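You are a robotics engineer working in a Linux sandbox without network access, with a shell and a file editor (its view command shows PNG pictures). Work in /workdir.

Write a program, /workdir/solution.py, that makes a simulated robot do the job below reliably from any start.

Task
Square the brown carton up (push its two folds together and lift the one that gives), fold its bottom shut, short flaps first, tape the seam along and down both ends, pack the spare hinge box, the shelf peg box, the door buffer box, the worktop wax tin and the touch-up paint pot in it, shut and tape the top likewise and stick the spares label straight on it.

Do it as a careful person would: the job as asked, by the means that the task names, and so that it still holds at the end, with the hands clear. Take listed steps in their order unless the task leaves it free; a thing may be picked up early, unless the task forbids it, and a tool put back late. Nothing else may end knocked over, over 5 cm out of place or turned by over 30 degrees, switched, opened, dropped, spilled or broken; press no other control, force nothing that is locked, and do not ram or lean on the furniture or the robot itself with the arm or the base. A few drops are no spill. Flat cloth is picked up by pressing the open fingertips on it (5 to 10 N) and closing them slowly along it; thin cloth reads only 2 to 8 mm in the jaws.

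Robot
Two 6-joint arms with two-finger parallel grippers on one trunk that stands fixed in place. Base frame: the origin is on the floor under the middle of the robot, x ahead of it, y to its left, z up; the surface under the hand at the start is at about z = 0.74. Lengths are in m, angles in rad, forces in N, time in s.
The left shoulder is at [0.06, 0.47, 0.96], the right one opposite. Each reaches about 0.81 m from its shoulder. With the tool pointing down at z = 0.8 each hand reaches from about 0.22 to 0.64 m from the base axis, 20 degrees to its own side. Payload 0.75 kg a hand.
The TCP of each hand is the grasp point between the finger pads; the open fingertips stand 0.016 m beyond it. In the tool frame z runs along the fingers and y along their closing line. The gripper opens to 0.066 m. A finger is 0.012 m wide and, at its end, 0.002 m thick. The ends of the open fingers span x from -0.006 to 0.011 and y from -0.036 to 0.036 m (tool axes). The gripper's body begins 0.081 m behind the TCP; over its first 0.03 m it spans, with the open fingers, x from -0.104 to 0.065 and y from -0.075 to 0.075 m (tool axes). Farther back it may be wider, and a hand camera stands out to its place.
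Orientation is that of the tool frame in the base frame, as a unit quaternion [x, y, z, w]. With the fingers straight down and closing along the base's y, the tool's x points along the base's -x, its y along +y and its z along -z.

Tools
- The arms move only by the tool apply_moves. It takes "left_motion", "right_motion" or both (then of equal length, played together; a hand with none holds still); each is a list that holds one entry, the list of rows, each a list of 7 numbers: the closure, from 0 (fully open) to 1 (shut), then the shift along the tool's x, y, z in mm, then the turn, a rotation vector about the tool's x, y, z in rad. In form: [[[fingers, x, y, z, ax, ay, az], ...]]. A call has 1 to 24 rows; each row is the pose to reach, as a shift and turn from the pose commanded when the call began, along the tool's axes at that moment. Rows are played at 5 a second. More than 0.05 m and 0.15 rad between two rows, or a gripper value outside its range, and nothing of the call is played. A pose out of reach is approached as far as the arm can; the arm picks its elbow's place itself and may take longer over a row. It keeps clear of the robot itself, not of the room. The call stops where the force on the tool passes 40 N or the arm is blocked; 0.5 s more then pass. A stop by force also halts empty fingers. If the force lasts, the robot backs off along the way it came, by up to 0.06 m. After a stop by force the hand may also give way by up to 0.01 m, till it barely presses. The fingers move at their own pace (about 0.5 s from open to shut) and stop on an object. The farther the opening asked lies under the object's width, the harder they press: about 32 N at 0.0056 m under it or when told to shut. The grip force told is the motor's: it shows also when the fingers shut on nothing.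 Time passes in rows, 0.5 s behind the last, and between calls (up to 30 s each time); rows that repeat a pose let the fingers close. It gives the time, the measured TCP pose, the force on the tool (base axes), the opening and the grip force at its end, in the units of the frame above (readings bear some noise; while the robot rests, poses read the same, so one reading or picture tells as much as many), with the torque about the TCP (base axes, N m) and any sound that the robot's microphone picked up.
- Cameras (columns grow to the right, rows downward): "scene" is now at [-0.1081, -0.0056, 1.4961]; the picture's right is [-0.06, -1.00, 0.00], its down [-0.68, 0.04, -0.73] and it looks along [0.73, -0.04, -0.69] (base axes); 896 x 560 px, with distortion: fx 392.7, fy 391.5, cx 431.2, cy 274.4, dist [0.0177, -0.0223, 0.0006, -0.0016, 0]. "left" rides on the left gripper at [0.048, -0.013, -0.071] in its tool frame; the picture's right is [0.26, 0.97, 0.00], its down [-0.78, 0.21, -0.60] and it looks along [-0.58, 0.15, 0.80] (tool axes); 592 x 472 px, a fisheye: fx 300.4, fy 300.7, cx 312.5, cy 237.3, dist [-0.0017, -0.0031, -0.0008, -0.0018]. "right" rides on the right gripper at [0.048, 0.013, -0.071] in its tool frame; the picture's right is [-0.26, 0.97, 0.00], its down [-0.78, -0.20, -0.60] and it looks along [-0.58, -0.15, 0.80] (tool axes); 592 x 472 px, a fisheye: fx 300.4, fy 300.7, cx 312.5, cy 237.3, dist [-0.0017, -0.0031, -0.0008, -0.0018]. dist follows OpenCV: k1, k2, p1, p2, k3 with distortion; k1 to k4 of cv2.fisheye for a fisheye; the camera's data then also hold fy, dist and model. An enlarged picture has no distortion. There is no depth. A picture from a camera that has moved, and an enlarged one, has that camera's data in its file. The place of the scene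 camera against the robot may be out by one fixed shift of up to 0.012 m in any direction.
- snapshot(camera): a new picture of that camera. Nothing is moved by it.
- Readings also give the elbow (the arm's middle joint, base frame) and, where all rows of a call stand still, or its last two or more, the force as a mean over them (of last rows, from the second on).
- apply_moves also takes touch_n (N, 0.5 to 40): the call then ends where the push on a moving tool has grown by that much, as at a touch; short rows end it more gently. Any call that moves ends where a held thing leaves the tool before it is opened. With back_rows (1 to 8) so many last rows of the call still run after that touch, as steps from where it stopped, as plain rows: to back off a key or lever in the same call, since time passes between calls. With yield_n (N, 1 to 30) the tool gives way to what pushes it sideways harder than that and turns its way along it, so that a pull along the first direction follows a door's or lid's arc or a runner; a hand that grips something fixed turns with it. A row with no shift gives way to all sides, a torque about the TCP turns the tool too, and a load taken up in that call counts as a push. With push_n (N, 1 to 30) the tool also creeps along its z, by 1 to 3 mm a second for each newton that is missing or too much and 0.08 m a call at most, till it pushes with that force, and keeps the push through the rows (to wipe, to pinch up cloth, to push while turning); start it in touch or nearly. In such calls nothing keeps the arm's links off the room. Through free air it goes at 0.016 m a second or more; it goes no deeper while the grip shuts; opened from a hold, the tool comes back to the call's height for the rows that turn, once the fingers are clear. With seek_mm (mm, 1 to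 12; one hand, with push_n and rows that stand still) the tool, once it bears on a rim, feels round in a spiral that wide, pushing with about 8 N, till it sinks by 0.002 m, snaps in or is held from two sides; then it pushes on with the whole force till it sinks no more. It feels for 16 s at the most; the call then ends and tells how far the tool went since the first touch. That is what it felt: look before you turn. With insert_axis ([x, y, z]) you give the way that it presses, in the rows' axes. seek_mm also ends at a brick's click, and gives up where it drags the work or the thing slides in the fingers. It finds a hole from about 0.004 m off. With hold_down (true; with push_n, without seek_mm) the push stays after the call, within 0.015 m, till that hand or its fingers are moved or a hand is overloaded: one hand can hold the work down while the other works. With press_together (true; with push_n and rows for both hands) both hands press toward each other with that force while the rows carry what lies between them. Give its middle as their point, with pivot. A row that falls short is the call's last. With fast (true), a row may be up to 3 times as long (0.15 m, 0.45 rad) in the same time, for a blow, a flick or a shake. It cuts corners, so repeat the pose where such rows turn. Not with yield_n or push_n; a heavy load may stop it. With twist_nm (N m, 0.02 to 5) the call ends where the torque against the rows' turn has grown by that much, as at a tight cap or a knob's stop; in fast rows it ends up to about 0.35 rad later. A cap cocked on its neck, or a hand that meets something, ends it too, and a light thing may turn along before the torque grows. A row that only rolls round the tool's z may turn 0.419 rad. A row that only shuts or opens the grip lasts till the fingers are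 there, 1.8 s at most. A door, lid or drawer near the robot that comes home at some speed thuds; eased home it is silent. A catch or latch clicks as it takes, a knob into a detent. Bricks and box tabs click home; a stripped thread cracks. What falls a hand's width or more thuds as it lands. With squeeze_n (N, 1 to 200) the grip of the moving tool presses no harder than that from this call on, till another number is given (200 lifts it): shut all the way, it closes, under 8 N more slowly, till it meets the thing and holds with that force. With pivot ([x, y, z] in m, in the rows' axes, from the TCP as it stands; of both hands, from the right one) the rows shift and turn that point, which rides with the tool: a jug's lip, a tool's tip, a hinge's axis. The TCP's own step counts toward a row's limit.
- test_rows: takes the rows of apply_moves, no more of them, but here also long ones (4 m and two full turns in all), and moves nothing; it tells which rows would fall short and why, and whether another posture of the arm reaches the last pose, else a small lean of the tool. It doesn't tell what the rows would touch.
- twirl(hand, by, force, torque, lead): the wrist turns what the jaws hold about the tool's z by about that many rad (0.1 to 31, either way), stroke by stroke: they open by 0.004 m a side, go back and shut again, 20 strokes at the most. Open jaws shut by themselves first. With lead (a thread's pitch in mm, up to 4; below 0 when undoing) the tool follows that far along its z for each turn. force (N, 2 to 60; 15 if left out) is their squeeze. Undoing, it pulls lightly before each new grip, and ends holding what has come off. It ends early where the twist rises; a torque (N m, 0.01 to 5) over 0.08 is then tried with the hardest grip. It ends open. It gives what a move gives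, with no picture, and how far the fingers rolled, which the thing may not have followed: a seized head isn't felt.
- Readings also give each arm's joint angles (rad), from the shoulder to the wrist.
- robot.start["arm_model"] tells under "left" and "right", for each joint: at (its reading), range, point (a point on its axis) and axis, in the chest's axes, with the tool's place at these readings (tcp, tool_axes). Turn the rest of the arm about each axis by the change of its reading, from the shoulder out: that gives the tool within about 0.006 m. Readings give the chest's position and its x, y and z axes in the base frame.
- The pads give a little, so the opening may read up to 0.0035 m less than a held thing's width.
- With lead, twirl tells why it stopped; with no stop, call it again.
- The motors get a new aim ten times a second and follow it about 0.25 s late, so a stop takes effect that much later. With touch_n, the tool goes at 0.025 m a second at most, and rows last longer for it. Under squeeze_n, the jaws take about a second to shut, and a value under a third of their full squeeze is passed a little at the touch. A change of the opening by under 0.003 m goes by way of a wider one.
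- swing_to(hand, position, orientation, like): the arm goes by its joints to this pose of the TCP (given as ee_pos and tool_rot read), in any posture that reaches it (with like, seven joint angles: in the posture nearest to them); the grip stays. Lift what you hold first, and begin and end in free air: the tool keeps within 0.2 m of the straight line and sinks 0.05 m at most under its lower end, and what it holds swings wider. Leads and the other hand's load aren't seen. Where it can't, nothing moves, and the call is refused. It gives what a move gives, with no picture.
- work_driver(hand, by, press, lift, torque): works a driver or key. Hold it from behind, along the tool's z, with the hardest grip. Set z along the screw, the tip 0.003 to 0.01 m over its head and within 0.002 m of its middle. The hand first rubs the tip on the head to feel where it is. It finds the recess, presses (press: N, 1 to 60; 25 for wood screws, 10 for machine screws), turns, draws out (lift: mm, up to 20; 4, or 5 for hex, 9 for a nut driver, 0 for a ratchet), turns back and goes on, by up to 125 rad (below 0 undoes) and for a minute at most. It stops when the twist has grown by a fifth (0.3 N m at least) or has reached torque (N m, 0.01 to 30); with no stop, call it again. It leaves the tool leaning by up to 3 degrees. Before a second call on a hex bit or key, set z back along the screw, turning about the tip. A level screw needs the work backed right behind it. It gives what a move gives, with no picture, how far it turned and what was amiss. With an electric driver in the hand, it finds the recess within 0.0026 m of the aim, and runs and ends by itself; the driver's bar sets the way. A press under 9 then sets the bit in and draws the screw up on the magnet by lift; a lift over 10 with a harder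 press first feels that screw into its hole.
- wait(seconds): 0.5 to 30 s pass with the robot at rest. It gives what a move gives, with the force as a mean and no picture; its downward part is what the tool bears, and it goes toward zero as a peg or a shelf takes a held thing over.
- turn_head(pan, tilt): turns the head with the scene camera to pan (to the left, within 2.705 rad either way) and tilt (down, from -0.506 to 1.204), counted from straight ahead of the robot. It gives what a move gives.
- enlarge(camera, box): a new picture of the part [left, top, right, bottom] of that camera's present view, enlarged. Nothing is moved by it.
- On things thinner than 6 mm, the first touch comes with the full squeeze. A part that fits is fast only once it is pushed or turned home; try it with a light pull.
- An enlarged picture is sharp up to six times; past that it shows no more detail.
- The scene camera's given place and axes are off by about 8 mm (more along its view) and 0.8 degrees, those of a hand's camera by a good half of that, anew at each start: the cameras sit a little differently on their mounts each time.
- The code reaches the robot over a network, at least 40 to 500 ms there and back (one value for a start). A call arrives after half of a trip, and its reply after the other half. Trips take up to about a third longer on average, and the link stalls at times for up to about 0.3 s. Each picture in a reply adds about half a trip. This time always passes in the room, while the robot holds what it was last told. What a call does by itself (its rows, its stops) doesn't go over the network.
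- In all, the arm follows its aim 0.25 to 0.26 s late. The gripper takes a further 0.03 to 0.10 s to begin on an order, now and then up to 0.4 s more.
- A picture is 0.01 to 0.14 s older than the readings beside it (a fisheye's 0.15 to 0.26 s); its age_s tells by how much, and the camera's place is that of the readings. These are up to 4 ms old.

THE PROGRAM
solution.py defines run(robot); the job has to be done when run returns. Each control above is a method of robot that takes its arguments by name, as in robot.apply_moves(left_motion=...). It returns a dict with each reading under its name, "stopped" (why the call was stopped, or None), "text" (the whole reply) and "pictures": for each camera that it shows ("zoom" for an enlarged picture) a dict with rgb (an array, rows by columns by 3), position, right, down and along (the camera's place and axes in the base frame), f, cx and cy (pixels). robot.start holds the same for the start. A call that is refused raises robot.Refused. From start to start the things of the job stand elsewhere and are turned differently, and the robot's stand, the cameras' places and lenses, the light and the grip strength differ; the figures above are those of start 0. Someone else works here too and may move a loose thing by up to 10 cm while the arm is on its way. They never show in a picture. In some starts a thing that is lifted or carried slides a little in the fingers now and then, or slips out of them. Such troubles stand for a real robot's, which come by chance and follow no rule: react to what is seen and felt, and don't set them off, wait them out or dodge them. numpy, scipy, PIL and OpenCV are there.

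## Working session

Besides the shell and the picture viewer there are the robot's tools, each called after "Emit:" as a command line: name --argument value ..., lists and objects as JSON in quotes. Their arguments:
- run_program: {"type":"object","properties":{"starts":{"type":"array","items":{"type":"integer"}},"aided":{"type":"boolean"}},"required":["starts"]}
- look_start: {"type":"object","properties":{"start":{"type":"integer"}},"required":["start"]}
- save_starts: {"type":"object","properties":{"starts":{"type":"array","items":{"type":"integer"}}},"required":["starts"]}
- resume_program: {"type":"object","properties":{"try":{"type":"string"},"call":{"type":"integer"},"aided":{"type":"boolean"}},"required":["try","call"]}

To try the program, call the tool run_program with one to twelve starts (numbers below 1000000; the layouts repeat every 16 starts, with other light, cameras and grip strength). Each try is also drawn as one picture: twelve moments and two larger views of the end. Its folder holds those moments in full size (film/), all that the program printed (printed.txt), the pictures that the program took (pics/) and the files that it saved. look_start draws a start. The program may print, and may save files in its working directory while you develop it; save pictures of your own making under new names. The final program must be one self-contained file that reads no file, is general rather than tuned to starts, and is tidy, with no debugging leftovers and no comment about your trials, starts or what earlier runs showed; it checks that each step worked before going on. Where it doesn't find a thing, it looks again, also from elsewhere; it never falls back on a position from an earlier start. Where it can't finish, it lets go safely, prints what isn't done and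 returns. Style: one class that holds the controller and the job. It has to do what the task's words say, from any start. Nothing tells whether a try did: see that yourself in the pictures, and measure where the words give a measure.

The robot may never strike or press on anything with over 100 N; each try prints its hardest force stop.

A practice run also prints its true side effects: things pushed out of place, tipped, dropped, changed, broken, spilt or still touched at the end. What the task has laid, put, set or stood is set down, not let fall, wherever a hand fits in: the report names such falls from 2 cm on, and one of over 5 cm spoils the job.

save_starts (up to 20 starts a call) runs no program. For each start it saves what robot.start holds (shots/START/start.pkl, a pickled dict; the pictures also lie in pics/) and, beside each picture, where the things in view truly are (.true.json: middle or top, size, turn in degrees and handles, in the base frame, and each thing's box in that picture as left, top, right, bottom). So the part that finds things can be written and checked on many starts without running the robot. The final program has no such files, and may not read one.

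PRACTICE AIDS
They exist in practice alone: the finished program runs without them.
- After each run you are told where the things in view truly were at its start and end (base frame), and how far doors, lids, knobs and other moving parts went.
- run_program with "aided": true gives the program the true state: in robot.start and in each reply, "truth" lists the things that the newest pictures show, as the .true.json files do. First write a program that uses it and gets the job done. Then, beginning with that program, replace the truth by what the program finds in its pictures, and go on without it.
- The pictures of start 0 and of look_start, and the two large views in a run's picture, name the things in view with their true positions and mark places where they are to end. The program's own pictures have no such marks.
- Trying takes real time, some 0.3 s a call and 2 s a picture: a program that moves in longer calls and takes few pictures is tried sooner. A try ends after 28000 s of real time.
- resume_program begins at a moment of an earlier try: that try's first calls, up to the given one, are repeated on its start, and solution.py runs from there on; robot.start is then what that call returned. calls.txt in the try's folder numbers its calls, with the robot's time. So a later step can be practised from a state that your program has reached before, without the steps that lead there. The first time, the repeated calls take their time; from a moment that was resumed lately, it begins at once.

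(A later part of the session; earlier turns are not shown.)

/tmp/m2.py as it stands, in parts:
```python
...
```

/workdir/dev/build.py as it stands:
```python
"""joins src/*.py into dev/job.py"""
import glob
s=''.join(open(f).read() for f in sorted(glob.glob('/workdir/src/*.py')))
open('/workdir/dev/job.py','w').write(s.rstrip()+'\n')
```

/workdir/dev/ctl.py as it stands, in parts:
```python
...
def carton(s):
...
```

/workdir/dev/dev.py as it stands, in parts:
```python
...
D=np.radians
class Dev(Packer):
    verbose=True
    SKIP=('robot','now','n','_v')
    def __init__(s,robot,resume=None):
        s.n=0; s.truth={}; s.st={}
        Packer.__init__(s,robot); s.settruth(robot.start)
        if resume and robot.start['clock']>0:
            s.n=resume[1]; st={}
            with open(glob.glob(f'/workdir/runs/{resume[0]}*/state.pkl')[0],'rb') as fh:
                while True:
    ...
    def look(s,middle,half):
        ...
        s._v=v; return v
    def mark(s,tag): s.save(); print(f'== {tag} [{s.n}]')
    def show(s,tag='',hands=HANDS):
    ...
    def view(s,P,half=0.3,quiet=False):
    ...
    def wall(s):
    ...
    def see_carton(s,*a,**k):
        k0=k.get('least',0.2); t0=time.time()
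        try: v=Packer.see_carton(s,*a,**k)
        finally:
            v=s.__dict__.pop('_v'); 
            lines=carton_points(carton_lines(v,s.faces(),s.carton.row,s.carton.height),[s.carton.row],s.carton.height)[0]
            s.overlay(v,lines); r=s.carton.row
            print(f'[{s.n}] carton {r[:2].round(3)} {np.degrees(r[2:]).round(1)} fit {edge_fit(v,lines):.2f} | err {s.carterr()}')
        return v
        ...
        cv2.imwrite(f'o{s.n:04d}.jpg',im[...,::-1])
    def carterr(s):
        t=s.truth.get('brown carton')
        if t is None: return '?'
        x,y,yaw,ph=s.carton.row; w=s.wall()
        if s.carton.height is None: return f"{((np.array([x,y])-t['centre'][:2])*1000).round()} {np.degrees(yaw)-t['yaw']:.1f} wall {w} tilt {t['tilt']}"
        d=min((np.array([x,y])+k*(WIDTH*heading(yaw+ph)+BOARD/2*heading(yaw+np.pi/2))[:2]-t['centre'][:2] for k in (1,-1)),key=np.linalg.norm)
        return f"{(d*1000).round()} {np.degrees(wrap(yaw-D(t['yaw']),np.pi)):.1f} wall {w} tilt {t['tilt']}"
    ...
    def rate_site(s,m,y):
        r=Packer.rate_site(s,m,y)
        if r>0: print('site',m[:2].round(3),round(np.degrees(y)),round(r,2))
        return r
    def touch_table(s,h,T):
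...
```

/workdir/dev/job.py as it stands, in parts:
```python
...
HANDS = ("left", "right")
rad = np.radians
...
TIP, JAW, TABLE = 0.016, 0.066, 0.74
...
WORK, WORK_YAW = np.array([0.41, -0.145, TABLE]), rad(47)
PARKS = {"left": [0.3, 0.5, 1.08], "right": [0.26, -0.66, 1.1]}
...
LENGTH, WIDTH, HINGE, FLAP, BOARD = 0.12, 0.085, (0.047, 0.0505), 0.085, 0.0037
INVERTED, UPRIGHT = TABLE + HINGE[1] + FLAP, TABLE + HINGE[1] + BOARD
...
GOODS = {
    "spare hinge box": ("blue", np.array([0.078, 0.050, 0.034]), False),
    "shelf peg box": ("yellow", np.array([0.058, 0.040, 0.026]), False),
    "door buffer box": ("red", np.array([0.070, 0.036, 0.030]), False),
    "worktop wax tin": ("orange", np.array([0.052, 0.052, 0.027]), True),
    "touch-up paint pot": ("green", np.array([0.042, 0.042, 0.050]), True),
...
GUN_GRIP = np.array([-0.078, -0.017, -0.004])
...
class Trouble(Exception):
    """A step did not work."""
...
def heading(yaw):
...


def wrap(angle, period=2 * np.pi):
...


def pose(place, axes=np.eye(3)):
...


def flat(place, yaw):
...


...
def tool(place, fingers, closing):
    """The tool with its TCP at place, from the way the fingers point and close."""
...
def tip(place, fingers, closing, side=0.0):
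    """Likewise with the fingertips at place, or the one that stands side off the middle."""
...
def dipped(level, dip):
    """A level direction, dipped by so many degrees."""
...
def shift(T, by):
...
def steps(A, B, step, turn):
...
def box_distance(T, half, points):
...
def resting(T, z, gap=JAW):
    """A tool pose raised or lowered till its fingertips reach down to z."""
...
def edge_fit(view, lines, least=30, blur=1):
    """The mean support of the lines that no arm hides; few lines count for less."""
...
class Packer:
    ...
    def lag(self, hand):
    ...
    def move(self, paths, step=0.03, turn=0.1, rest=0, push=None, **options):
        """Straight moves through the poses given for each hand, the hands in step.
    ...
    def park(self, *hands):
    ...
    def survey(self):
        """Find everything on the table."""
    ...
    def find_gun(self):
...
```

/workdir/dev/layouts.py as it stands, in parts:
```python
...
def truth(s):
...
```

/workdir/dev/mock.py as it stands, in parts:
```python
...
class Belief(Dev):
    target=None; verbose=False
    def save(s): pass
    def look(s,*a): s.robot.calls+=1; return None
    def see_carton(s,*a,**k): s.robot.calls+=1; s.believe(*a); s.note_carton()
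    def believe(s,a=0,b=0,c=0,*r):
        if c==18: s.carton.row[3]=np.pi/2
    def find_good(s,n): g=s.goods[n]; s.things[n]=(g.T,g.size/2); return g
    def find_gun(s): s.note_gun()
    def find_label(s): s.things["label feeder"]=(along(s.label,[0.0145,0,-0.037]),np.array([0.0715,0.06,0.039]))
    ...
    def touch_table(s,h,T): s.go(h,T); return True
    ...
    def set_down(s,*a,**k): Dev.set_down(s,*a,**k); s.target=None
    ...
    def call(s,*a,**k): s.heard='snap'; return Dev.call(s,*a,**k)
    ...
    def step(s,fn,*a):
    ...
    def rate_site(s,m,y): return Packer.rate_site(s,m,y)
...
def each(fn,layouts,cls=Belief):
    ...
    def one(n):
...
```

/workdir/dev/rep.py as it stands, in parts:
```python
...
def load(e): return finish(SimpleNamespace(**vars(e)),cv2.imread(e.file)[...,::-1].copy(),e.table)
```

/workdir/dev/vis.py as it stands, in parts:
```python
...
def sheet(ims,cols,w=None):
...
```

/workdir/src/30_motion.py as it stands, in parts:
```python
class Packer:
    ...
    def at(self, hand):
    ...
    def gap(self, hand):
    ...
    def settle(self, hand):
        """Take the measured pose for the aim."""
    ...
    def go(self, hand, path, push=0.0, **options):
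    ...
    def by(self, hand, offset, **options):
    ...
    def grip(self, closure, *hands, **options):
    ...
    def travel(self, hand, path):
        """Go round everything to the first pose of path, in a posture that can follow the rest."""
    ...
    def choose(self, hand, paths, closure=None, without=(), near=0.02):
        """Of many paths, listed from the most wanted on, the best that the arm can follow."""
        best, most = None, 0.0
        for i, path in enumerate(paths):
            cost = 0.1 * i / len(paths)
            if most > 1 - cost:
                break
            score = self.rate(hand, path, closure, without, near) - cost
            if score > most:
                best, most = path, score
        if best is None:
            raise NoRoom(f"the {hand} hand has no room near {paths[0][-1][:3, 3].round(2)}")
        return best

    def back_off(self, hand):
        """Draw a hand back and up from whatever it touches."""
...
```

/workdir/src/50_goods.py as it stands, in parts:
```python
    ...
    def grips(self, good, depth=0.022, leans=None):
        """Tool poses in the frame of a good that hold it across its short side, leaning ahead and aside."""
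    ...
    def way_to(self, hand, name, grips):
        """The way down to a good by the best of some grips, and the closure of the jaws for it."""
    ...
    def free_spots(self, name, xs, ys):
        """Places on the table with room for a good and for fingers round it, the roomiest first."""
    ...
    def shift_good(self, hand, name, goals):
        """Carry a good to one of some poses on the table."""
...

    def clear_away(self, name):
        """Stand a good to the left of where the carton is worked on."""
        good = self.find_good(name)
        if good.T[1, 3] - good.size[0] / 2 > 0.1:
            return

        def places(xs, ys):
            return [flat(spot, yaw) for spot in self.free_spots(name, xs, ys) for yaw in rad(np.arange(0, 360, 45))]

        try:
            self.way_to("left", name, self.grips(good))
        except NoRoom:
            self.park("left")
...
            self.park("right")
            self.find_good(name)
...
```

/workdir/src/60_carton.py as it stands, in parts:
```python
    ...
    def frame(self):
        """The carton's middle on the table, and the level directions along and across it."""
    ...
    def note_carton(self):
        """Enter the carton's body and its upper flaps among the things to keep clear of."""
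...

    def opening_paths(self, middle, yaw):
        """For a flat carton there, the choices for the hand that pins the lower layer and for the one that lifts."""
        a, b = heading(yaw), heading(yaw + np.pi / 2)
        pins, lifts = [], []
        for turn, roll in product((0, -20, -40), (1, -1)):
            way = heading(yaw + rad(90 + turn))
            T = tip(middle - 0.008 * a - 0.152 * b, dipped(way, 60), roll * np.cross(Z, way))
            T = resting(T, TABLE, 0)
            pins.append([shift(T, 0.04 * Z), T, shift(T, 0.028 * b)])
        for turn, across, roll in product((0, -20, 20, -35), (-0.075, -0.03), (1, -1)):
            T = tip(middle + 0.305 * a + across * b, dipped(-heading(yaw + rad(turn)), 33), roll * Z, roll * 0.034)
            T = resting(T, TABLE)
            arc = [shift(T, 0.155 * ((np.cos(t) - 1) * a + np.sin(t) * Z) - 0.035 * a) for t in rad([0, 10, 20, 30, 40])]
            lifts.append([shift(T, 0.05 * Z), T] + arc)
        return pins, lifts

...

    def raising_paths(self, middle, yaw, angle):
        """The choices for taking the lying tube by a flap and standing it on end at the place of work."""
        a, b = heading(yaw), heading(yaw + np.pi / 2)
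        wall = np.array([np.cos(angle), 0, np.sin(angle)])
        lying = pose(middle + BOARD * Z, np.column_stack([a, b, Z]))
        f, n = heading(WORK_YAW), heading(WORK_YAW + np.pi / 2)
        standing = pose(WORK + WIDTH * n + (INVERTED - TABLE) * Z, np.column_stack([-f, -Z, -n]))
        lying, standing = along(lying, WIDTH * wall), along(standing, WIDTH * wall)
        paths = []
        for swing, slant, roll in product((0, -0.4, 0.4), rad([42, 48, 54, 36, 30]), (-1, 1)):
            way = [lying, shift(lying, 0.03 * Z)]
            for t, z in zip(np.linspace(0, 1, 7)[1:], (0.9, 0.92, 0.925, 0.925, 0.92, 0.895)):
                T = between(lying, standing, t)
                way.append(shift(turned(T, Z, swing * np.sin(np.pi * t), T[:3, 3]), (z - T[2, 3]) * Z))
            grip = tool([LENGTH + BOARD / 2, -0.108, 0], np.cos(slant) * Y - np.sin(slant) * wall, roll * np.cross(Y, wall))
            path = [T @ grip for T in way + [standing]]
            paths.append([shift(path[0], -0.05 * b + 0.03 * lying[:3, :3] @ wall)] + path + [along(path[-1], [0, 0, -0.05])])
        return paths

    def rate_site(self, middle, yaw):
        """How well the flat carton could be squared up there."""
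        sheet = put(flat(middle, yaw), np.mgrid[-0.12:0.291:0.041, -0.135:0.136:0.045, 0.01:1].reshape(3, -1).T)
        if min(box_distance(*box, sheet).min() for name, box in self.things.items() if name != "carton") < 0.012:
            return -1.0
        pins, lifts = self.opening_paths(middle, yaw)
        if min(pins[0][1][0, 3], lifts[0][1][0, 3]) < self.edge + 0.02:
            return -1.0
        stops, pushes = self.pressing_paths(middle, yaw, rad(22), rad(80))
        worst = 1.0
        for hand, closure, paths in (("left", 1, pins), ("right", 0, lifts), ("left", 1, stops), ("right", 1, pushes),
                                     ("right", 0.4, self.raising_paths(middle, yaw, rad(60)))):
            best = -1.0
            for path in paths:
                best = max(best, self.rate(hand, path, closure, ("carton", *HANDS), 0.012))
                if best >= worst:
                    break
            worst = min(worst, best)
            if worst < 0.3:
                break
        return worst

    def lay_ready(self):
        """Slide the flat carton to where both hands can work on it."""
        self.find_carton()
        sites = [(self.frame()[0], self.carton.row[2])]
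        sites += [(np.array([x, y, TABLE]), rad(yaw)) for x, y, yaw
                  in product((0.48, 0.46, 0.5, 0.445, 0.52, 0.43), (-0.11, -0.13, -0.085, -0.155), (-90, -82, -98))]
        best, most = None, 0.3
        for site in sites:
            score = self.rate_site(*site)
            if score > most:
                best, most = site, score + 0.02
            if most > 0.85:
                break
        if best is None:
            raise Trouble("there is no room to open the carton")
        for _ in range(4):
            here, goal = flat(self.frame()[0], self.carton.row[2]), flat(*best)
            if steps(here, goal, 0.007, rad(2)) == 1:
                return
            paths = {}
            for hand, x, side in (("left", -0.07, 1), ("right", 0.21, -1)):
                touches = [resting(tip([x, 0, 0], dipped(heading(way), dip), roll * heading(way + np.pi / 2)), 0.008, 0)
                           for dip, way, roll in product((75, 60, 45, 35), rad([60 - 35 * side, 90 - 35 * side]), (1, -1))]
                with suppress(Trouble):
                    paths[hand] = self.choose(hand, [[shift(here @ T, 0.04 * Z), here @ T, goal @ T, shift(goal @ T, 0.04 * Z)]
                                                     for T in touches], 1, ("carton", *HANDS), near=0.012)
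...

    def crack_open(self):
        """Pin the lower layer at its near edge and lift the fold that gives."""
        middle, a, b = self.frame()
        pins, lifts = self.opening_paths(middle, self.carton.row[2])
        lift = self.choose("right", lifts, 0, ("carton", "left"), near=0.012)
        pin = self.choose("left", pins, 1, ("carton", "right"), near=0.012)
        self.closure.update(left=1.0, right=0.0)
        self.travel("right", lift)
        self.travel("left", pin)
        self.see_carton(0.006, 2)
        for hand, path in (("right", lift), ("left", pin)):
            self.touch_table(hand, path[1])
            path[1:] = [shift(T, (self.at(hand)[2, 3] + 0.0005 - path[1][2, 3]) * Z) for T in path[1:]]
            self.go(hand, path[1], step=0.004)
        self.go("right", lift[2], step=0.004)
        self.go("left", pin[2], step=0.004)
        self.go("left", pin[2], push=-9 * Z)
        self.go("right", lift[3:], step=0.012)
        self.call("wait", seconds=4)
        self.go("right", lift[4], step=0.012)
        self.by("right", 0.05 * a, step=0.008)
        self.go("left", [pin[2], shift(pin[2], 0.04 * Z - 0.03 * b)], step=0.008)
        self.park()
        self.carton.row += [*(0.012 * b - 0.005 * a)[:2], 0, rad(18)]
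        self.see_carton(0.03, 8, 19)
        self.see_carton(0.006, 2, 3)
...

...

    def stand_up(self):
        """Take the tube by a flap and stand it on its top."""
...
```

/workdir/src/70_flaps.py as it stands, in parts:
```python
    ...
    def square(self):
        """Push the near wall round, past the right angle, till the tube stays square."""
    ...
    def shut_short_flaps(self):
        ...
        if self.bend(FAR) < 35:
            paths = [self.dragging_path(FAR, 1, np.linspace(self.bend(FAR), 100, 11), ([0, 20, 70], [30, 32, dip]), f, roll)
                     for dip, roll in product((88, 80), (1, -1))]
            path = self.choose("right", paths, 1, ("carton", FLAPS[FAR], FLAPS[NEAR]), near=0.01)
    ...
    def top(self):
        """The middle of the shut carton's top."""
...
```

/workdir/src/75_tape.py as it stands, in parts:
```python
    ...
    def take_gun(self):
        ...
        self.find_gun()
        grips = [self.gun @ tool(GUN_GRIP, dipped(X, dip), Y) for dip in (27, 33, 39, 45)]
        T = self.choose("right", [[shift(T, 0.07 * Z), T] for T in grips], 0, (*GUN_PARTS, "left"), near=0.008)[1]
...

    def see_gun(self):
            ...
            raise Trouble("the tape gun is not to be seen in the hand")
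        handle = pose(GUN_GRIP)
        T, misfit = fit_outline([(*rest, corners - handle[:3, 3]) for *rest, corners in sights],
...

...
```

```bash
cd /workdir; python3 - <<'E'
def sub(p,a,b):
    t=open(p).read(); assert a in t,(p,a); open(p,'w').write(t.replace(a,b))
def cut(p,a,b,new):
    t=open(p).read(); i=t.index(a); j=t.index(b,i) if b else len(t); open(p,'w').write(t[:i]+new+t[j:])
c='src/60_carton.py'
cut(c,'    def opening_paths','    def raising_paths','''    def stopping_paths(self, middle, yaw):
        """For a lying carton there, the choices for the hand that stops its left fold."""
        a, b = heading(yaw), heading(yaw + np.pi / 2)
        stops = []
        for dip, turn, roll in product((52, 62), (20, 0, 40, 55), (1, -1)):
            way = heading(yaw + rad(turn))
            T = resting(tip(middle - 0.14 * a - 0.035 * b, dipped(way, dip), roll * np.cross(Z, way)), TABLE, 0)
            stops.append([shift(T, 0.04 * Z), T, shift(T, 0.016 * a)])
        return stops

    def lifting_paths(self, middle, yaw):
        """The choices for the hand that gets a finger under the right fold and lifts it."""
        a, b = heading(yaw), heading(yaw + np.pi / 2)
        lifts = []
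        for dip, turn, across, roll in product((33, 40), (0, -20, 20, -35), (-0.04, -0.075, 0.0), (1, -1)):
            T = resting(tip(middle + 0.305 * a + across * b, dipped(-heading(yaw + rad(turn)), dip), roll * Z, roll * 0.034), TABLE)
            arc = [shift(T, 0.155 * ((np.cos(t) - 1) * a + np.sin(t) * Z) - 0.035 * a) for t in rad(np.arange(0, 51, 10))]
            lifts.append([shift(T, 0.05 * Z), T] + arc)
        return lifts

    def pressing_paths(self, middle, yaw, angle):
        """The choices for the hand that pushes the right fold toward the left one."""
        a, b = heading(yaw), heading(yaw + np.pi / 2)
        folds = [middle + LENGTH * a + (2 * WIDTH + 0.003) * (np.cos(t) * a + np.sin(t) * Z) for t in np.linspace(angle, rad(84), 7)]
        arcs = [[tip(fold - 0.02 * b - 0.012 * Z, dipped(-a, dip), roll * a) for fold in folds] for dip, roll in product((66, 74), (1, -1))]
        return [[shift(arc[0], 0.02 * a + 0.04 * Z), shift(arc[0], 0.02 * a)] + arc for arc in arcs]

''')
cut(c,'        if min(box_distance(*box, sheet)','        worst = 1.0','''        if min(box_distance(*box, sheet).min() for name, box in self.things.items() if name != "carton") < 0.008:
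            return -1.0
        if sheet[:, 0].min() < self.edge:
            return -1.0
''')
sub(c,'''(("left", 1, pins), ("right", 0, lifts), ("left", 1, stops), ("right", 1, pushes),
''','''(("left", 1, self.stopping_paths(middle, yaw)), ("right", 0, self.lifting_paths(middle, yaw)),
                                     ("right", 1, self.pressing_paths(middle, yaw, rad(20))),
''')
sub(c,'product((0.48, 0.46, 0.5, 0.445, 0.52, 0.43), (-0.11, -0.13, -0.085, -0.155), (-90, -82, -98))','product((0.47, 0.45, 0.49, 0.43, 0.51, 0.415, 0.4), (-0.13, -0.11, -0.155, -0.09, -0.18), (-90, -80, -100))')
sub(c,'rad([42, 48, 54, 36, 30])','rad([42, 48, 54, 60, 36, 30])')
cut(c,'    def crack_open','    def stand_up','''    def push_folds(self):
        """Stop the left fold, lift the right one, and push it on till the tube is nearly square."""
        middle, a, _ = self.frame()
        stop = self.choose("left", self.stopping_paths(middle, self.carton.row[2]), 1, ("carton", "right"), near=0.012)
        self.closure["left"] = 1.0
        self.travel("left", stop)
        self.see_carton(0.006, 2, 3)
        self.touch_table("left", stop[1])
        self.go("left", stop[1:], step=0.004, push=[-3 * Z, -3 * Z])
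        self.go("left", stop[2], push=2 * a - 7 * Z)
        if self.carton.row[3] < rad(12):
            self.lift_fold()
        path = self.choose("right", self.pressing_paths(self.frame()[0], *self.carton.row[2:]), 1, ("carton",), near=0.012)
        self.closure["right"] = 1.0
        self.travel("right", path)
        self.go("right", path[1:3], step=0.006)
        self.go("right", path[3:], step=0.008, push=-3 * a)
        self.call("wait", seconds=4)
        self.go("right", [path[-2], shift(path[-3], 0.02 * a), shift(path[-3], 0.05 * a + 0.04 * Z)], step=0.01)
        self.go("left", stop[1::-1], step=0.008)
        self.carton.row[3] = rad(52)
        self.note_carton()
        self.park()
        self.see_carton(0.03, 10, 28)
        self.see_carton(0.006, 2, 3)
        if self.carton.row[3] < rad(48):
            raise Trouble("the carton has not opened far enough")

    def lift_fold(self):
        middle, a, _ = self.frame()
        path = self.choose("right", self.lifting_paths(middle, self.carton.row[2]), 0, ("carton",), near=0.012)
        self.closure["right"] = 0.0
        self.travel("right", path)
        self.touch_table("right", path[1])
        path = [shift(T, (self.at("right")[2, 3] + 0.0005 - path[1][2, 3]) * Z) for T in path]
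        self.go("right", path[1:3], step=0.004)
        self.go("right", path[3:], step=0.01)
        self.call("wait", seconds=4)
        self.go("right", path[-2:3:-1], step=0.012)
        self.by("right", 0.05 * a, step=0.008)
        self.carton.row[3] = rad(20)
        self.note_carton()
        self.park("right")
        self.see_carton(0.025, 8, 19)
        self.see_carton(0.006, 2, 3)
        if self.carton.row[3] < rad(7):
            raise Trouble("the carton has stayed flat")

''')
g='src/50_goods.py'
cut(g,'    def clear_away',None,'''    def free_good(self, name):
        """Draw a good away from its neighbours with a fingertip on its top."""
        good = self.find_good(name)
        middle, near = good.T[:3, 3], np.arange(-0.06, 0.061, 0.015)
        touches = [resting(tip(middle, dipped(heading(yaw), dip), roll * heading(yaw + np.pi / 2)), middle[2] + good.size[2] / 2, 0)
                   for dip, yaw, roll in product((75, 60, 45), rad([45, -45, 90, 0, -90]), (1, -1))]
        hand = HANDS[middle[1] < 0.03]
        path = self.choose(hand, [[shift(T, 0.04 * Z), T, shift(T, spot - middle), shift(T, spot - middle + 0.04 * Z)]
                                  for spot in self.free_spots(name, middle[0] + near, middle[1] + near)[:4] for T in touches],
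                           1, (name,), near=0.008)
        self.closure[hand] = 1.0
        self.travel(hand, path)
        self.go(hand, [path[1], *path[1:], path[3]], step=0.006, push=np.outer([0, -5, -5, 0, 0], Z))
        self.park(hand)

    def clear_away(self, name):
        """Stand a good to the left of where the carton is worked on."""

        def places(xs, ys):
            return [flat(spot, yaw) for spot in self.free_spots(name, xs, ys) for yaw in rad(np.arange(0, 360, 45))]

        good = self.find_good(name)
        if good.T[1, 3] - good.size[0] / 2 > 0.1:
            return
        try:
            self.way_to("left", name, self.grips(good))
        except NoRoom:
            self.park("left")
            self.shift_good("right", name, places(np.arange(0.27, 0.44, 0.02), (0.04, 0.02, 0.06, 0, 0.08, -0.02)))
            self.park("right")
            self.find_good(name)
        self.shift_good("left", name, places(np.arange(0.28, 0.62, 0.02), np.arange(0.19, 0.47, 0.02)))

    def clear_table(self):
        """Clear all goods away, from the left on; one that is hemmed in waits for the others."""
        waiting = sorted((name for name in GOODS if name not in self.packed), key=lambda name: -self.goods[name].T[1, 3])
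        for turn in range(4):
            for name in list(waiting):
                with suppress(NoRoom):
                    if turn > 1:
                        self.free_good(name)
                    self.attempt(self.clear_away, name)
                    waiting.remove(name)
        self.park()
''')
sub('src/75_tape.py','[self.gun @ tool(GUN_GRIP, dipped(X, dip), Y) for dip in (27, 33, 39, 45)]','''[self.gun @ tool(GUN_GRIP + x * X, dipped(X, dip), Y)
                 for dip, x in ((27, 0), (34, 0.012), (41, 0.022), (48, 0.023), (55, 0.023))]''')
sub('src/75_tape.py','handle = pose(GUN_GRIP)','handle = pose(self.held["right"].grip[:3, 3])')
sub('src/70_flaps.py','''([0, 20, 70], [30, 32, dip]), f, roll)
                     for dip, roll in product((88, 80), (1, -1))]''','''([0, 20, 70], [low, low + 2, high]), f, roll)
                     for high, low, roll in product((88, 80), (45, 38, 30), (1, -1))]''')
sub('src/30_motion.py','''near {paths[0][-1][:3, 3].round(2)}")''','''for its work")''')
E
cat > src/90_job.py <<'E'

    # ---- the job ----

    def withdraw(self):
        """Put back what the hands still hold, and bring them clear."""
        for hand in HANDS[::-1]:
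            with suppress(Trouble):
                self.settle(hand)
                held = self.held.get(hand)
                if held and self.gap(hand) > 0.01:
                    self.by(hand, 0.03 * Z, step=0.012)
                    self.set_down(hand, [shift(held.home, 0.06 * Z), held.home])
            self.held.pop(hand, None)
            self.load.pop(hand, None)
            self.nose[hand] = TIP * Z
            with suppress(Trouble):
                self.grip(min(self.closure[hand], 0.6), hand)
            with suppress(Trouble):
                if np.linalg.norm(self.at(hand)[:3, 3] - PARKS[hand]) > 0.03:
                    self.back_off(hand)
        self.park()

    def attempt(self, step, *arguments, tries=4):
        """Do a step; after trouble, draw back, look at everything anew and try again."""
        for left in range(tries - 1, -1, -1):
            try:
                return step(*arguments)
            except Trouble as trouble:
                print(f"{step.__name__}: {trouble}")
                self.withdraw()
                if not left or isinstance(trouble, NoRoom) and left < tries - 1:
                    raise
                self.survey()
E
cat > /tmp/m1.py <<'E'
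import sys; sys.path.insert(0,'/workdir/dev')
from mock import *
class B(Belief):
    def attempt(s,f,*a,**k): return f(*a)
    def free_good(s,n):
        Belief.free_good(s,n); print('freed',n); s.goods[n].T[:3,3]=s.free_spots(n,s.goods[n].T[0,3]+np.arange(-0.06,0.061,0.015),s.goods[n].T[1,3]+np.arange(-0.06,0.061,0.015))[0]
def fn(s):
    s.step(s.clear_table); r=s.carton.row.copy(); print([n[:8] for n,g in s.goods.items() if g.T[1,3]<0.11])
    s.step(s.lay_ready); print(((s.carton.row-r)[:2]).round(2),s.carton.row[:2].round(3),round(np.degrees(s.carton.row[2])),round(s.rate_site(s.frame()[0],s.carton.row[2]),2))
    s.step(s.push_folds); s.step(s.stand_up)
each(fn,[int(a) for a in sys.argv[1:]] or range(16),B)
E
export OMP_NUM_THREADS=1; python3 dev/build.py; python3 dev/lint.py; python3 /tmp/m1.py; python3 /tmp/m2.py 13 7 12 3
```

```text
 0 11s [] | lay_ready {'label feeder': 0.003} | [0.03 0.08] [ 0.45 -0.13] -80 0.99 | ok 103 824
 1 4s [] | [ 0.09 -0.03] [ 0.47 -0.13] -90 0.95 | ok 63 578
 2 4s [] | [0.01 0.01] [ 0.47 -0.13] -90 0.95 | ok 89 723
 3 3s [] | [0.02 0.  ] [ 0.47 -0.13] -90 0.95 | ok 86 688
 4 7s [] | [0.09 0.17] [ 0.47 -0.13] -90 0.95 | ok 126 997
 5 6s [] | [0.1 0. ] [ 0.47 -0.13] -90 0.95 | ok 87 713
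 6 10s [] | [0.09 0.1 ] [ 0.47 -0.13] -90 0.95 | ok 118 1032
 7 9s [] | [0.08 0.15] [ 0.43 -0.11] -90 0.96 | ok 112 886
 8 6s [] | [0.02 0.06] [ 0.47 -0.13] -90 0.95 | ok 114 895
 9 5s [] | [0.11 0.05] [ 0.47 -0.13] -90 0.95 | ok 85 690
10 3s [] | [0. 0.] [ 0.42 -0.11] -97 0.96 | TROUBLE the right hand has no room for its work ['step', 'stand_up', 'choose']
11 4s [] | [0. 0.] [ 0.517 -0.154] -102 0.93 | ok 76 611
12 2s mock.py", line 64, in step |     try: fn(*a) |   File "/workdir/dev/job.py", line 1110, in clear_table |     self.free_good(name) |   File "/tmp/m1.py", line 6, in free_good |     Belief.free_good(s,n); print('freed',n); s.goods[n].T[:3,3]=s.free_spots(n,s.goods[n].T[0,3]+np.arange(-0.06,0.061,0.015),s.goods[n].T[1,3]+np.arange(-0.06,0.061,0.015))[0] |   File "/workdir/dev/job.py", line 1076, in free_good |     hand = HANDS[middle[1] < 0.03] | TypeError: tuple indices must be integers or slices, not numpy.bool
13 6s [] | [-0.02  0.01] [ 0.47 -0.13] -90 0.95 | ok 88 715
14 5s [] | [ 0.04 -0.03] [ 0.47 -0.13] -90 0.95 | ok 76 661
15 5s clear_table {'room': 0.04} | [] | [0.14 0.1 ] [ 0.47 -0.13] -90 0.95 | ok 118 1001
13 18s shut_short_flaps {'room': 0.038} | pack {'room': 0.039} | stick_label {'label feeder': -0.01} | ok 418 4018
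 7 22s shut_short_flaps {'room': 0.038} | stick_label {'label feeder': -0.008} | ok 424 4111
12 8s shut_short_flaps {'room': 0.038} | TROUBLE the left hand has no room for its work ['step', 'pack', 'hand_over']
 3 14s shut_short_flaps {'room': 0.038} | stick_label {'label feeder': -0.01} | ok 413 3908
```

```bash
cd /workdir; python3 - <<'E'
def sub(p,a,b):
    t=open(p).read(); assert a in t,(p,a); open(p,'w').write(t.replace(a,b))
c='src/60_carton.py'
sub(c,'''        sites = [(self.frame()[0], self.carton.row[2])]
        sites += [(np''','''        sites = [(np''')
sub(c,'self.raising_paths(middle, yaw, rad(60))','self.raising_paths(middle, yaw, rad(54))')
sub(c,'if steps(here, goal, 0.007, rad(2)) == 1:','if steps(here, goal, 0.008, rad(3)) == 1:')
sub('src/50_goods.py','HANDS[middle[1] < 0.03]','"left" if middle[1] > 0.03 else "right"')
d='dev/dev.py'
sub(d,"""            print(f'[{s.n}] carton {r[:2].round(3)} {np.degrees(r[2:]).round(1)} fit {edge_fit(v,lines):.2f} | err {s.carterr()}')""",
"""            print(f'[{s.n}] C {r[0]:.3f} {r[1]:.3f} {np.degrees(r[2]):.0f} {np.degrees(r[3]):.0f} f{edge_fit(v,lines):.2f} {s.carterr()}{s.flaperr()}')""")
sub(d,"    def carterr(s):","""    def flaperr(s):
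        if s.carton.height is None: return ''
        inv=s.carton.height==INVERTED; names=('left','front','right','back') if inv else ('right','front','left','back')
        t=[s.truth.get(f'brown carton {n} {"bottom" if inv else "top"} flap',{}).get('now') for n in names]
        return ' |'+' '.join(f'{np.degrees(b):.0f}/'+('-' if v is None else f'{v:.0f}') for b,v in zip(s.carton.upper,t))
    def carterr(s):""")
sub(d,"""return f"{(d*1000).round()} {np.degrees(wrap(yaw-D(t['yaw']),np.pi)):.1f} wall {w} tilt {t['tilt']}\"""","""return f"e{d[0]*1000:.0f},{d[1]*1000:.0f},{np.degrees(wrap(yaw-D(t['yaw']),np.pi)):.0f} w{w} t{t['tilt']}\"""")
sub(d,"""return f"{((np.array([x,y])-t['centre'][:2])*1000).round()} {np.degrees(yaw)-t['yaw']:.1f} wall {w} tilt {t['tilt']}\"""","""return f"e{(x-t['centre'][0])*1000:.0f},{(y-t['centre'][1])*1000:.0f},{np.degrees(yaw)-t['yaw']:.0f} w{w} t{t['tilt']}\"""")
sub(d,"""        if r>0: print('site',m[:2].round(3),round(np.degrees(y)),round(r,2))
""","")
sub(d,"    def mark(s,tag)","""    def do(s,f,*a):
        try: f(*a); s.mark(f.__name__)
        except Trouble as e:
            import traceback; print('TROUBLE',f.__name__,e,[(t.name,t.lineno) for t in traceback.extract_tb(e.__traceback__)][1:4]); s.show(); s.look(WORK+0.1*Z,0.3); raise SystemExit
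    def mark(s,tag)""")
sub(d,'verbose=True','verbose=False')
E
cat > solution.py <<'E'
import sys; sys.path.insert(0,'/workdir/dev')
from dev import *
def run(robot):
    s=Dev(robot,('074_start13',211)); s.left_edge=0.52; s.find_gun()
    for f in (s.lay_ready,s.push_folds,s.stand_up,s.square,s.shut_short_flaps,s.shut_long_flaps,s.tape_seam): s.do(f)
E
python3 dev/build.py; python3 dev/lint.py
```

```text
(no output)
```

Emit:
resume_program --try "074_start13" --call 211 --aided true

```text
start 13: the program ran to its end; ended at 491 s after 31 calls; force stops 0; side effects: none; picture: runs/075_start13/film.png
truly, at the start (base frame, m): brown carton middle [0.487, -0.142, 0.742], turned -112.0 degrees; spare hinge box middle [0.392, 0.192, 0.757], turned 100.0 degrees; brown carton inside top [0.445, -0.126, 0.828], turned -112.0 degrees; shelf peg box middle [0.338, 0.027, 0.753], turned -52.0 degrees; door buffer box middle [0.494, 0.179, 0.755], turned -62.0 degrees; worktop wax tin middle [0.37, 0.286, 0.753], turned -118.0 degrees; touch-up paint pot middle [0.48, 0.069, 0.765], turned -167.0 degrees; spares label middle [0.609, 0.121, 0.815], turned -94.0 degrees; brown carton left bottom flap middle [0.416, -0.076, 0.749], turned to 0.0 degrees (shut 90.0, open 0.0); brown carton front bottom flap middle [0.399, -0.107, 0.742], turned to 0.0 degrees (shut 90.0, open 0.0); brown carton back bottom flap middle [0.337, -0.265, 0.752], turned to 0.0 degrees (shut 90.0, open 0.0); brown carton left wall middle [0.499, -0.109, 0.749], turned to 2.0 degrees (shut 90.0, open 0.0); label feeder middle [0.635, 0.119, 0.777], turned -94.0 degrees; brown carton back wall middle [0.424, -0.3, 0.752], turned to 178.0 degrees (shut 90.0, open 0.0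); brown carton left top flap middle [0.583, -0.143, 0.749], turned to 0.0 degrees (shut 90.0, open 0.0); brown carton front top flap middle [0.574, -0.177, 0.742], turned to 0.0 degrees (shut 90.0, open 0.0)
truly, at the end (base frame, m): brown carton middle [0.459, -0.231, 0.742], turned -89.0 degrees; spare hinge box middle [0.392, 0.192, 0.757], turned 100.0 degrees; brown carton inside top [0.415, -0.232, 0.829], turned -89.0 degrees; shelf peg box middle [0.46, 0.38, 0.753], turned -134.0 degrees; door buffer box middle [0.494, 0.179, 0.755], turned -62.0 degrees; worktop wax tin middle [0.37, 0.286, 0.753], turned -118.0 degrees; touch-up paint pot middle [0.561, 0.278, 0.765], turned -169.0 degrees; spares label middle [0.609, 0.121, 0.815], turned -94.0 degrees; brown carton left wall middle [0.458, -0.196, 0.749], turned to 2.0 degrees (shut 90.0, open 0.0); brown carton left bottom flap middle [0.368, -0.198, 0.749], turned to 0.2 degrees (shut 90.0, open 0.0); label feeder middle [0.635, 0.119, 0.777], turned -94.0 degrees; brown carton left top flap middle [0.548, -0.194, 0.748], turned to 0.2 degrees (shut 90.0, open 0.0); brown carton front bottom flap middle [0.365, -0.233, 0.742], turned to -0.1 degrees (shut 90.0, open 0.0); brown carton front top flap middle [0.553, -0.229, 0.742], turned to 0.0 degrees (shut 90.0, open 0.0); brown carton back wall middle [0.463, -0.401, 0.752], turned to 178.0 degrees (shut 90.0, open 0.0); brown carton back bottom flap middle [0.369, -0.403, 0.751], turned to 0.5 degrees (shut 90.0, open 0.0)
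truly, parts that move: brown carton left bottom flap turns from 90 (shut) to 0 (open) degrees: 0 at the start, 0 to 0.2 on the way, 0.2 at the end; brown carton front bottom flap turns from 90 (shut) to 0 (open) degrees: 0 at the start, -0.1 to 0.1 on the way, -0.1 at the end; brown carton back bottom flap turns from 90 (shut) to 0 (open) degrees: 0 at the start, 0 to 0.5 on the way, 0.5 at the end; brown carton left wall turns from 90 (shut) to 0 (open) degrees: 2 at the start, 2 to 2 on the way, 2 at the end; brown carton back wall turns from 90 (shut) to 0 (open) degrees: 178 at the start, 178 to 178 on the way, 178 at the end; brown carton left top flap turns from 90 (shut) to 0 (open) degrees: 0 at the start, 0 to 0.2 on the way, 0.2 at the end; brown carton front top flap turns from 90 (shut) to 0 (open) degrees: 0 at the start, 0 to 0.1 on the way, 0 at the end; brown carton back top flap turns from 90 (shut) to 0 (open) degrees: 0 at the start, 0 to 0 on the way, 0 at the end
[213] C 0.503 -0.120 -111 2 f0.39 e-3,0,0 wNone t0
[214] C 0.503 -0.119 -111 2 f0.42 e-3,1,0 wNone t0
[217] C 0.503 -0.119 -111 2 f0.39 e-3,1,0 w2.0 t0
[224] C 0.472 -0.124 -90 2 f0.40 e-2,-1,0 wNone t0
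[225] C 0.471 -0.123 -90 2 f0.40 e-3,-0,0 wNone t0
== lay_ready [225]
[227] C 0.473 -0.123 -90 3 f0.40 e-1,0,0 w2.0 t0
[229] touch left [0.43 0.03] z 0.9 lag 4.9 F [-3.  3.  5.]
[234] touch right [ 0.43 -0.42] z 2.0 lag 5.3 F [-5. -1.  9.]
[241] C 0.473 -0.123 -90 20 f0.00 e14,108,-1 w2.0 t0
TROUBLE push_folds the carton is not as it should be [('push_folds', 1336), ('lift_fold', 1368), ('see_carton', 81)]
[241]  | l [0.437 0.014 0.758] e[5.2 4.5 0.3] 0.8d F[-1.  6. 10.] g0.0 | r [ 0.259 -0.662  1.101] e[-1.3 -2.   0.9] 0.2d F[ 0.  0. -2.] g66.1
```

```bash
cd /workdir; ls runs/075*/film; cut -c1-100 runs/075*/calls.txt | tail -16 | cut -c1-60; python3 dev/mont.py 075 film 4 400
```

```text
00_0s.png
01_27s.png
02_51s.png
03_75s.png
04_101s.png
05_137s.png
06_171s.png
07_219s.png
08_273s.png
09_342s.png
10_405s.png
11_491s.png
227 457.6 s enlarge
228 459.6 s apply_moves
229 461.4 s apply_moves
230 463.1 s apply_moves
231 463.9 s apply_moves
232 467.2 s apply_moves
233 468.5 s apply_moves
234 470.4 s apply_moves
235 473.2 s apply_moves
236 476.9 s apply_moves
237 481.6 s wait
238 484.0 s apply_moves
239 486.1 s apply_moves
240 489.4 s apply_moves
241 489.6 s enlarge
242 490.9 s enlarge
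/workdir/runs/075_start13 12 (1600, 750)
```

View /workdir/tmp/m.png

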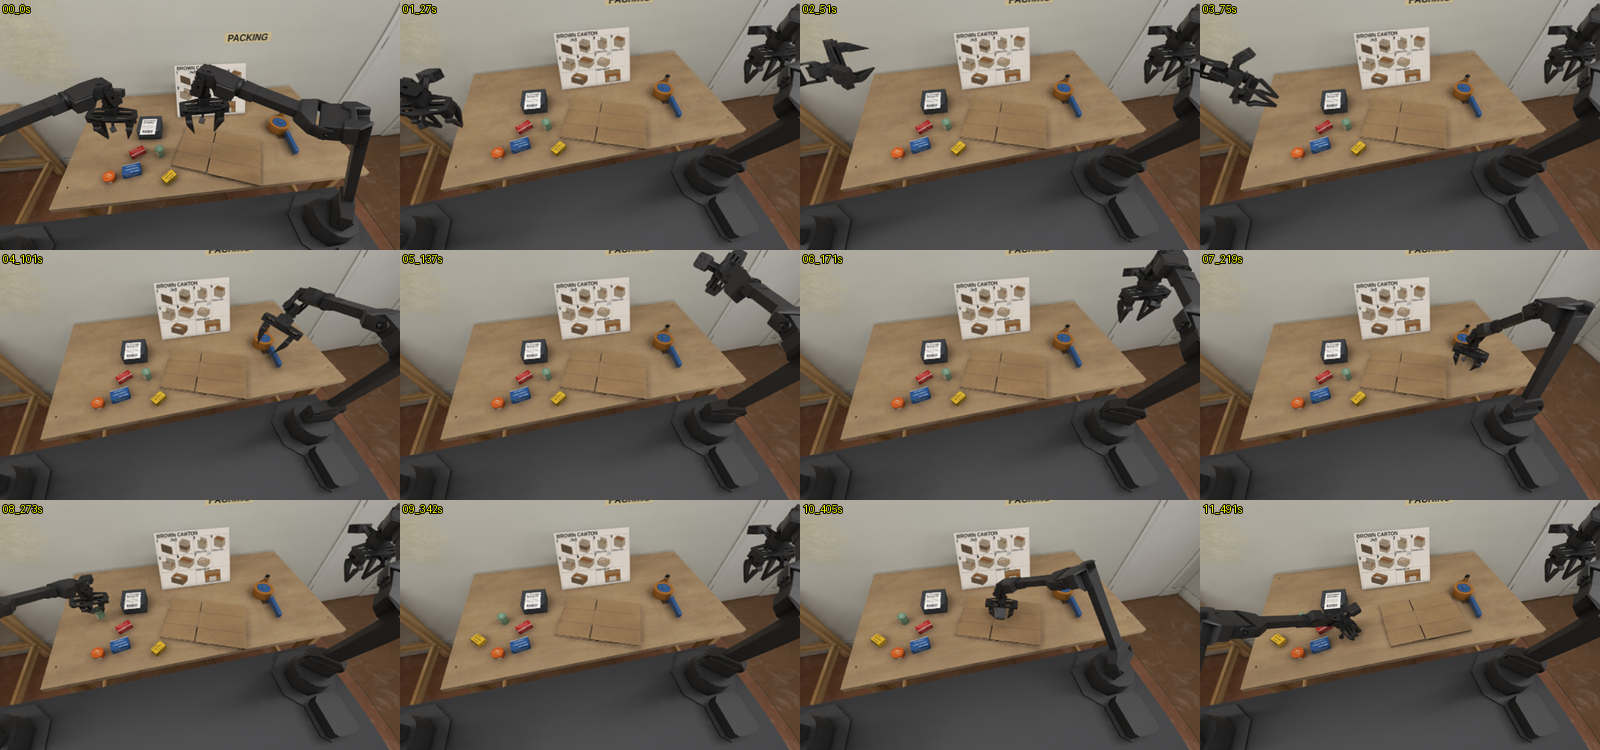

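```bash
cd /workdir; cat > solution.py <<'E'
import sys; sys.path.insert(0,'/workdir/dev')
from dev import *
def run(robot):
    s=Dev(robot,('075_start13',234)); V=[0.45,-0.2,0.78]
    path=s.choose("right", s.lifting_paths(s.frame()[0], s.carton.row[2]), 0, ("carton",), near=0.012)
    path=[shift(T,(s.at("right")[2,3]+0.0005-path[1][2,3])*Z) for T in path]
    s.go("right",path[1:3],step=0.004); s.show('in'); s.view(V,0.28)
    for T in path[3:]:
        s.go('right',T,step=0.01); s.show(); s.view(V,0.28)
E
```

```text
(no output)
```

Emit:
resume_program --try "075_start13" --call 234 --aided true

```text
start 13: the program ran to its end; ended at 481 s after 13 calls; force stops 0; side effects: spares carton left is still touched; spares carton right bottom is still touched; picture: runs/076_start13/film.png
truly, at the start (base frame, m): brown carton middle [0.487, -0.142, 0.742], turned -112.0 degrees; spare hinge box middle [0.392, 0.192, 0.757], turned 100.0 degrees; brown carton inside top [0.445, -0.126, 0.828], turned -112.0 degrees; shelf peg box middle [0.338, 0.027, 0.753], turned -52.0 degrees; door buffer box middle [0.494, 0.179, 0.755], turned -62.0 degrees; worktop wax tin middle [0.37, 0.286, 0.753], turned -118.0 degrees; touch-up paint pot middle [0.48, 0.069, 0.765], turned -167.0 degrees; spares label middle [0.609, 0.121, 0.815], turned -94.0 degrees; brown carton left bottom flap middle [0.416, -0.076, 0.749], turned to 0.0 degrees (shut 90.0, open 0.0); brown carton front bottom flap middle [0.399, -0.107, 0.742], turned to 0.0 degrees (shut 90.0, open 0.0); brown carton back bottom flap middle [0.337, -0.265, 0.752], turned to 0.0 degrees (shut 90.0, open 0.0); brown carton left wall middle [0.499, -0.109, 0.749], turned to 2.0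 degrees (shut 90.0, open 0.0); label feeder middle [0.635, 0.119, 0.777], turned -94.0 degrees; brown carton back wall middle [0.424, -0.3, 0.752], turned to 178.0 degrees (shut 90.0, open 0.0); brown carton left top flap middle [0.583, -0.143, 0.749], turned to 0.0 degrees (shut 90.0, open 0.0); brown carton front top flap middle [0.574, -0.177, 0.742], turned to 0.0 degrees (shut 90.0, open 0.0)
truly, at the end (base frame, m): brown carton middle [0.475, -0.112, 0.781], turned -90.0 degrees; spare hinge box middle [0.392, 0.192, 0.757], turned 100.0 degrees; brown carton inside top [0.43, -0.084, 0.863], turned -90.0 degrees; shelf peg box middle [0.46, 0.38, 0.753], turned -134.0 degrees; door buffer box middle [0.494, 0.179, 0.755], turned -62.0 degrees; worktop wax tin middle [0.37, 0.286, 0.753], turned -118.0 degrees; touch-up paint pot middle [0.561, 0.278, 0.765], turned -169.0 degrees; spares label middle [0.609, 0.121, 0.815], turned -94.0 degrees; brown carton right wall middle [0.477, -0.305, 0.852], turned to 2.0 degrees (shut 90.0, open 0.0); brown carton right bottom flap middle [0.387, -0.305, 0.852], turned to 0.1 degrees (shut 90.0, open 0.0); brown carton back wall middle [0.476, -0.269, 0.847], turned to 178.0 degrees (shut 90.0, open 0.0); brown carton back bottom flap middle [0.382, -0.27, 0.847], turned to 0.0 degrees (shut 90.0, open 0.0); brown carton left wall middle [0.475, -0.076, 0.776], turned to 2.0 degrees (shut 90.0, open 0.0); brown carton left bottom flap middle [0.385, -0.077, 0.776], turned to 0.0 degrees (shut 90.0, open 0.0); brown carton front bottom flap middle [0.381, -0.113, 0.781], turned to 0.1 degrees (shut 90.0, open 0.0); brown carton right top flap middle [0.567, -0.304, 0.852], turned to 0.0 degrees (shut 90.0, open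 0.0)
truly, parts that move: brown carton left bottom flap turns from 90 (shut) to 0 (open) degrees: 0 at the start, 0 to 0 on the way, 0 at the end; brown carton front bottom flap turns from 90 (shut) to 0 (open) degrees: 0 at the start, 0 to 0.1 on the way, 0.1 at the end; brown carton back bottom flap turns from 90 (shut) to 0 (open) degrees: 0 at the start, 0 to 0 on the way, 0 at the end; brown carton left wall turns from 90 (shut) to 0 (open) degrees: 2 at the start, 2 to 2 on the way, 2 at the end; brown carton back wall turns from 90 (shut) to 0 (open) degrees: 178 at the start, 178 to 178 on the way, 178 at the end; brown carton left top flap turns from 90 (shut) to 0 (open) degrees: 0 at the start, 0 to 0 on the way, 0 at the end; brown carton front top flap turns from 90 (shut) to 0 (open) degrees: 0 at the start, 0 to 0.1 on the way, 0.1 at the end; brown carton right wall turns from 90 (shut) to 0 (open) degrees: 2 at the start, 2 to 2 on the way, 2 at the end
[235] in | l [0.438 0.014 0.759] e[5.5 4.4 1.4] 0.6d F[-2.  6. 10.] g0.0 | r [ 0.435 -0.396  0.779] e[ 1.  -8.2  0.5] 1.2d F[ 1. -3.  2.] g65.7
   T[237] wall 2.0 | bot L0.0 R0.1 F0.1 B0.0 | top L0.0 | ([0.475, -0.117, 0.742], -90.0, 0)
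[238]  | l [0.437 0.013 0.759] e[4.6 3.6 1.4] 0.4d F[-3.  7. 10.] g0.0 | r [ 0.434 -0.39   0.803] e[-0.7 -4.  -2. ] 0.3d F[ 2. -2. -3.] g66.1
   T[239] wall 2.0 | bot L0.0 R0.1 F0.1 B0.0 | top L0.0 | ([0.474, -0.117, 0.75], -90.0, 4)
[240]  | l [0.437 0.014 0.758] e[4.3 3.9 0.2] 0.5d F[-2.  6. 10.] g0.0 | r [ 0.433 -0.382  0.83 ] e[-1.2 -2.9 -1.8] 0.4d F[ 2. -2. -2.] g66.1
   T[241] wall 2.0 | bot L0.0 R0.1 F0.1 B0.0 | top L0.0 | ([0.474, -0.117, 0.758], -90.0, 8)
[242]  | l [0.437 0.014 0.758] e[4.3 3.9 0.2] 0.5d F[-3.  7. 10.] g0.0 | r [ 0.434 -0.37   0.854] e[-0.  -3.  -1.9] 0.7d F[ 3. -2. -2.] g66.1
   T[243] wall 2.0 | bot L0.0 R0.1 F0.1 B0.0 | top L0.0 | ([0.475, -0.115, 0.766], -90.0, 12)
[244]  | l [0.437 0.014 0.758] e[4.5 3.9 0.2] 0.5d F[-2.  5.  9.] g0.0 | r [ 0.434 -0.354  0.876] e[-0.5 -2.  -2.3] 0.8d F[ 2. -2. -2.] g66.1
   T[245] wall 2.0 | bot L0.0 R0.1 F0.1 B0.0 | top L0.0 | ([0.475, -0.114, 0.774], -90.0, 16)
[246]  | l [0.437 0.014 0.758] e[4.5 3.9 0.2] 0.5d F[-1.  6. 10.] g0.0 | r [ 0.434 -0.335  0.895] e[-0.1 -2.2 -2.4] 0.8d F[ 1. -1. -0.] g66.1
   T[247] wall 2.0 | bot L0.0 R0.1 F0.1 B0.0 | top L0.0 | ([0.475, -0.112, 0.781], -90.0, 19)
```

```bash
cd /workdir; cat > solution.py <<'E'
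import sys; sys.path.insert(0,'/workdir/dev')
from dev import *
def run(robot):
    s=Dev(robot,('075_start13',231)); V=[0.45,-0.2,0.78]; m,a,b=s.frame(); L=s.aim['left']
    s.grip(1,'right')
    def R(x,z): return resting(tip(m+x*a-0.03*b,dipped(-a,58),a),TABLE+z,0)
    P=s.choose('right',[[shift(T,0.04*Z),T] for T in (R(0.305,0.002),R(0.305,0.002)@flat([0,0,0],np.pi))],1,('carton',))
    s.travel('right',P); s.go('right',P[1],step=0.006); T=shift(P[1],-0.017*a); s.go('right',T,step=0.004)
    def sh(t):
        s.view(V,0.28,True); c=s.truth['brown carton']; print(t,'wall',s.wall(),c['centre'],c['tilt'],'L',(s.lag('left')*1000).round(),np.round(s.now['left_ft_force']),'R',(s.lag('right')*1000).round(),np.round(s.now['right_ft_force']))
    sh('in')
    for F,z in ((8,0),(14,0),(14,0.008),(19,0.008),(24,0.008),(24,0.016),(20,0.03)):
        s.move({'left':L,'right':shift(T,z*Z-0.1*z*a)},push={'left':F*a-6*Z,'right':-F*a},step=0.004); sh((F,z))
E
```

```text
(no output)
```

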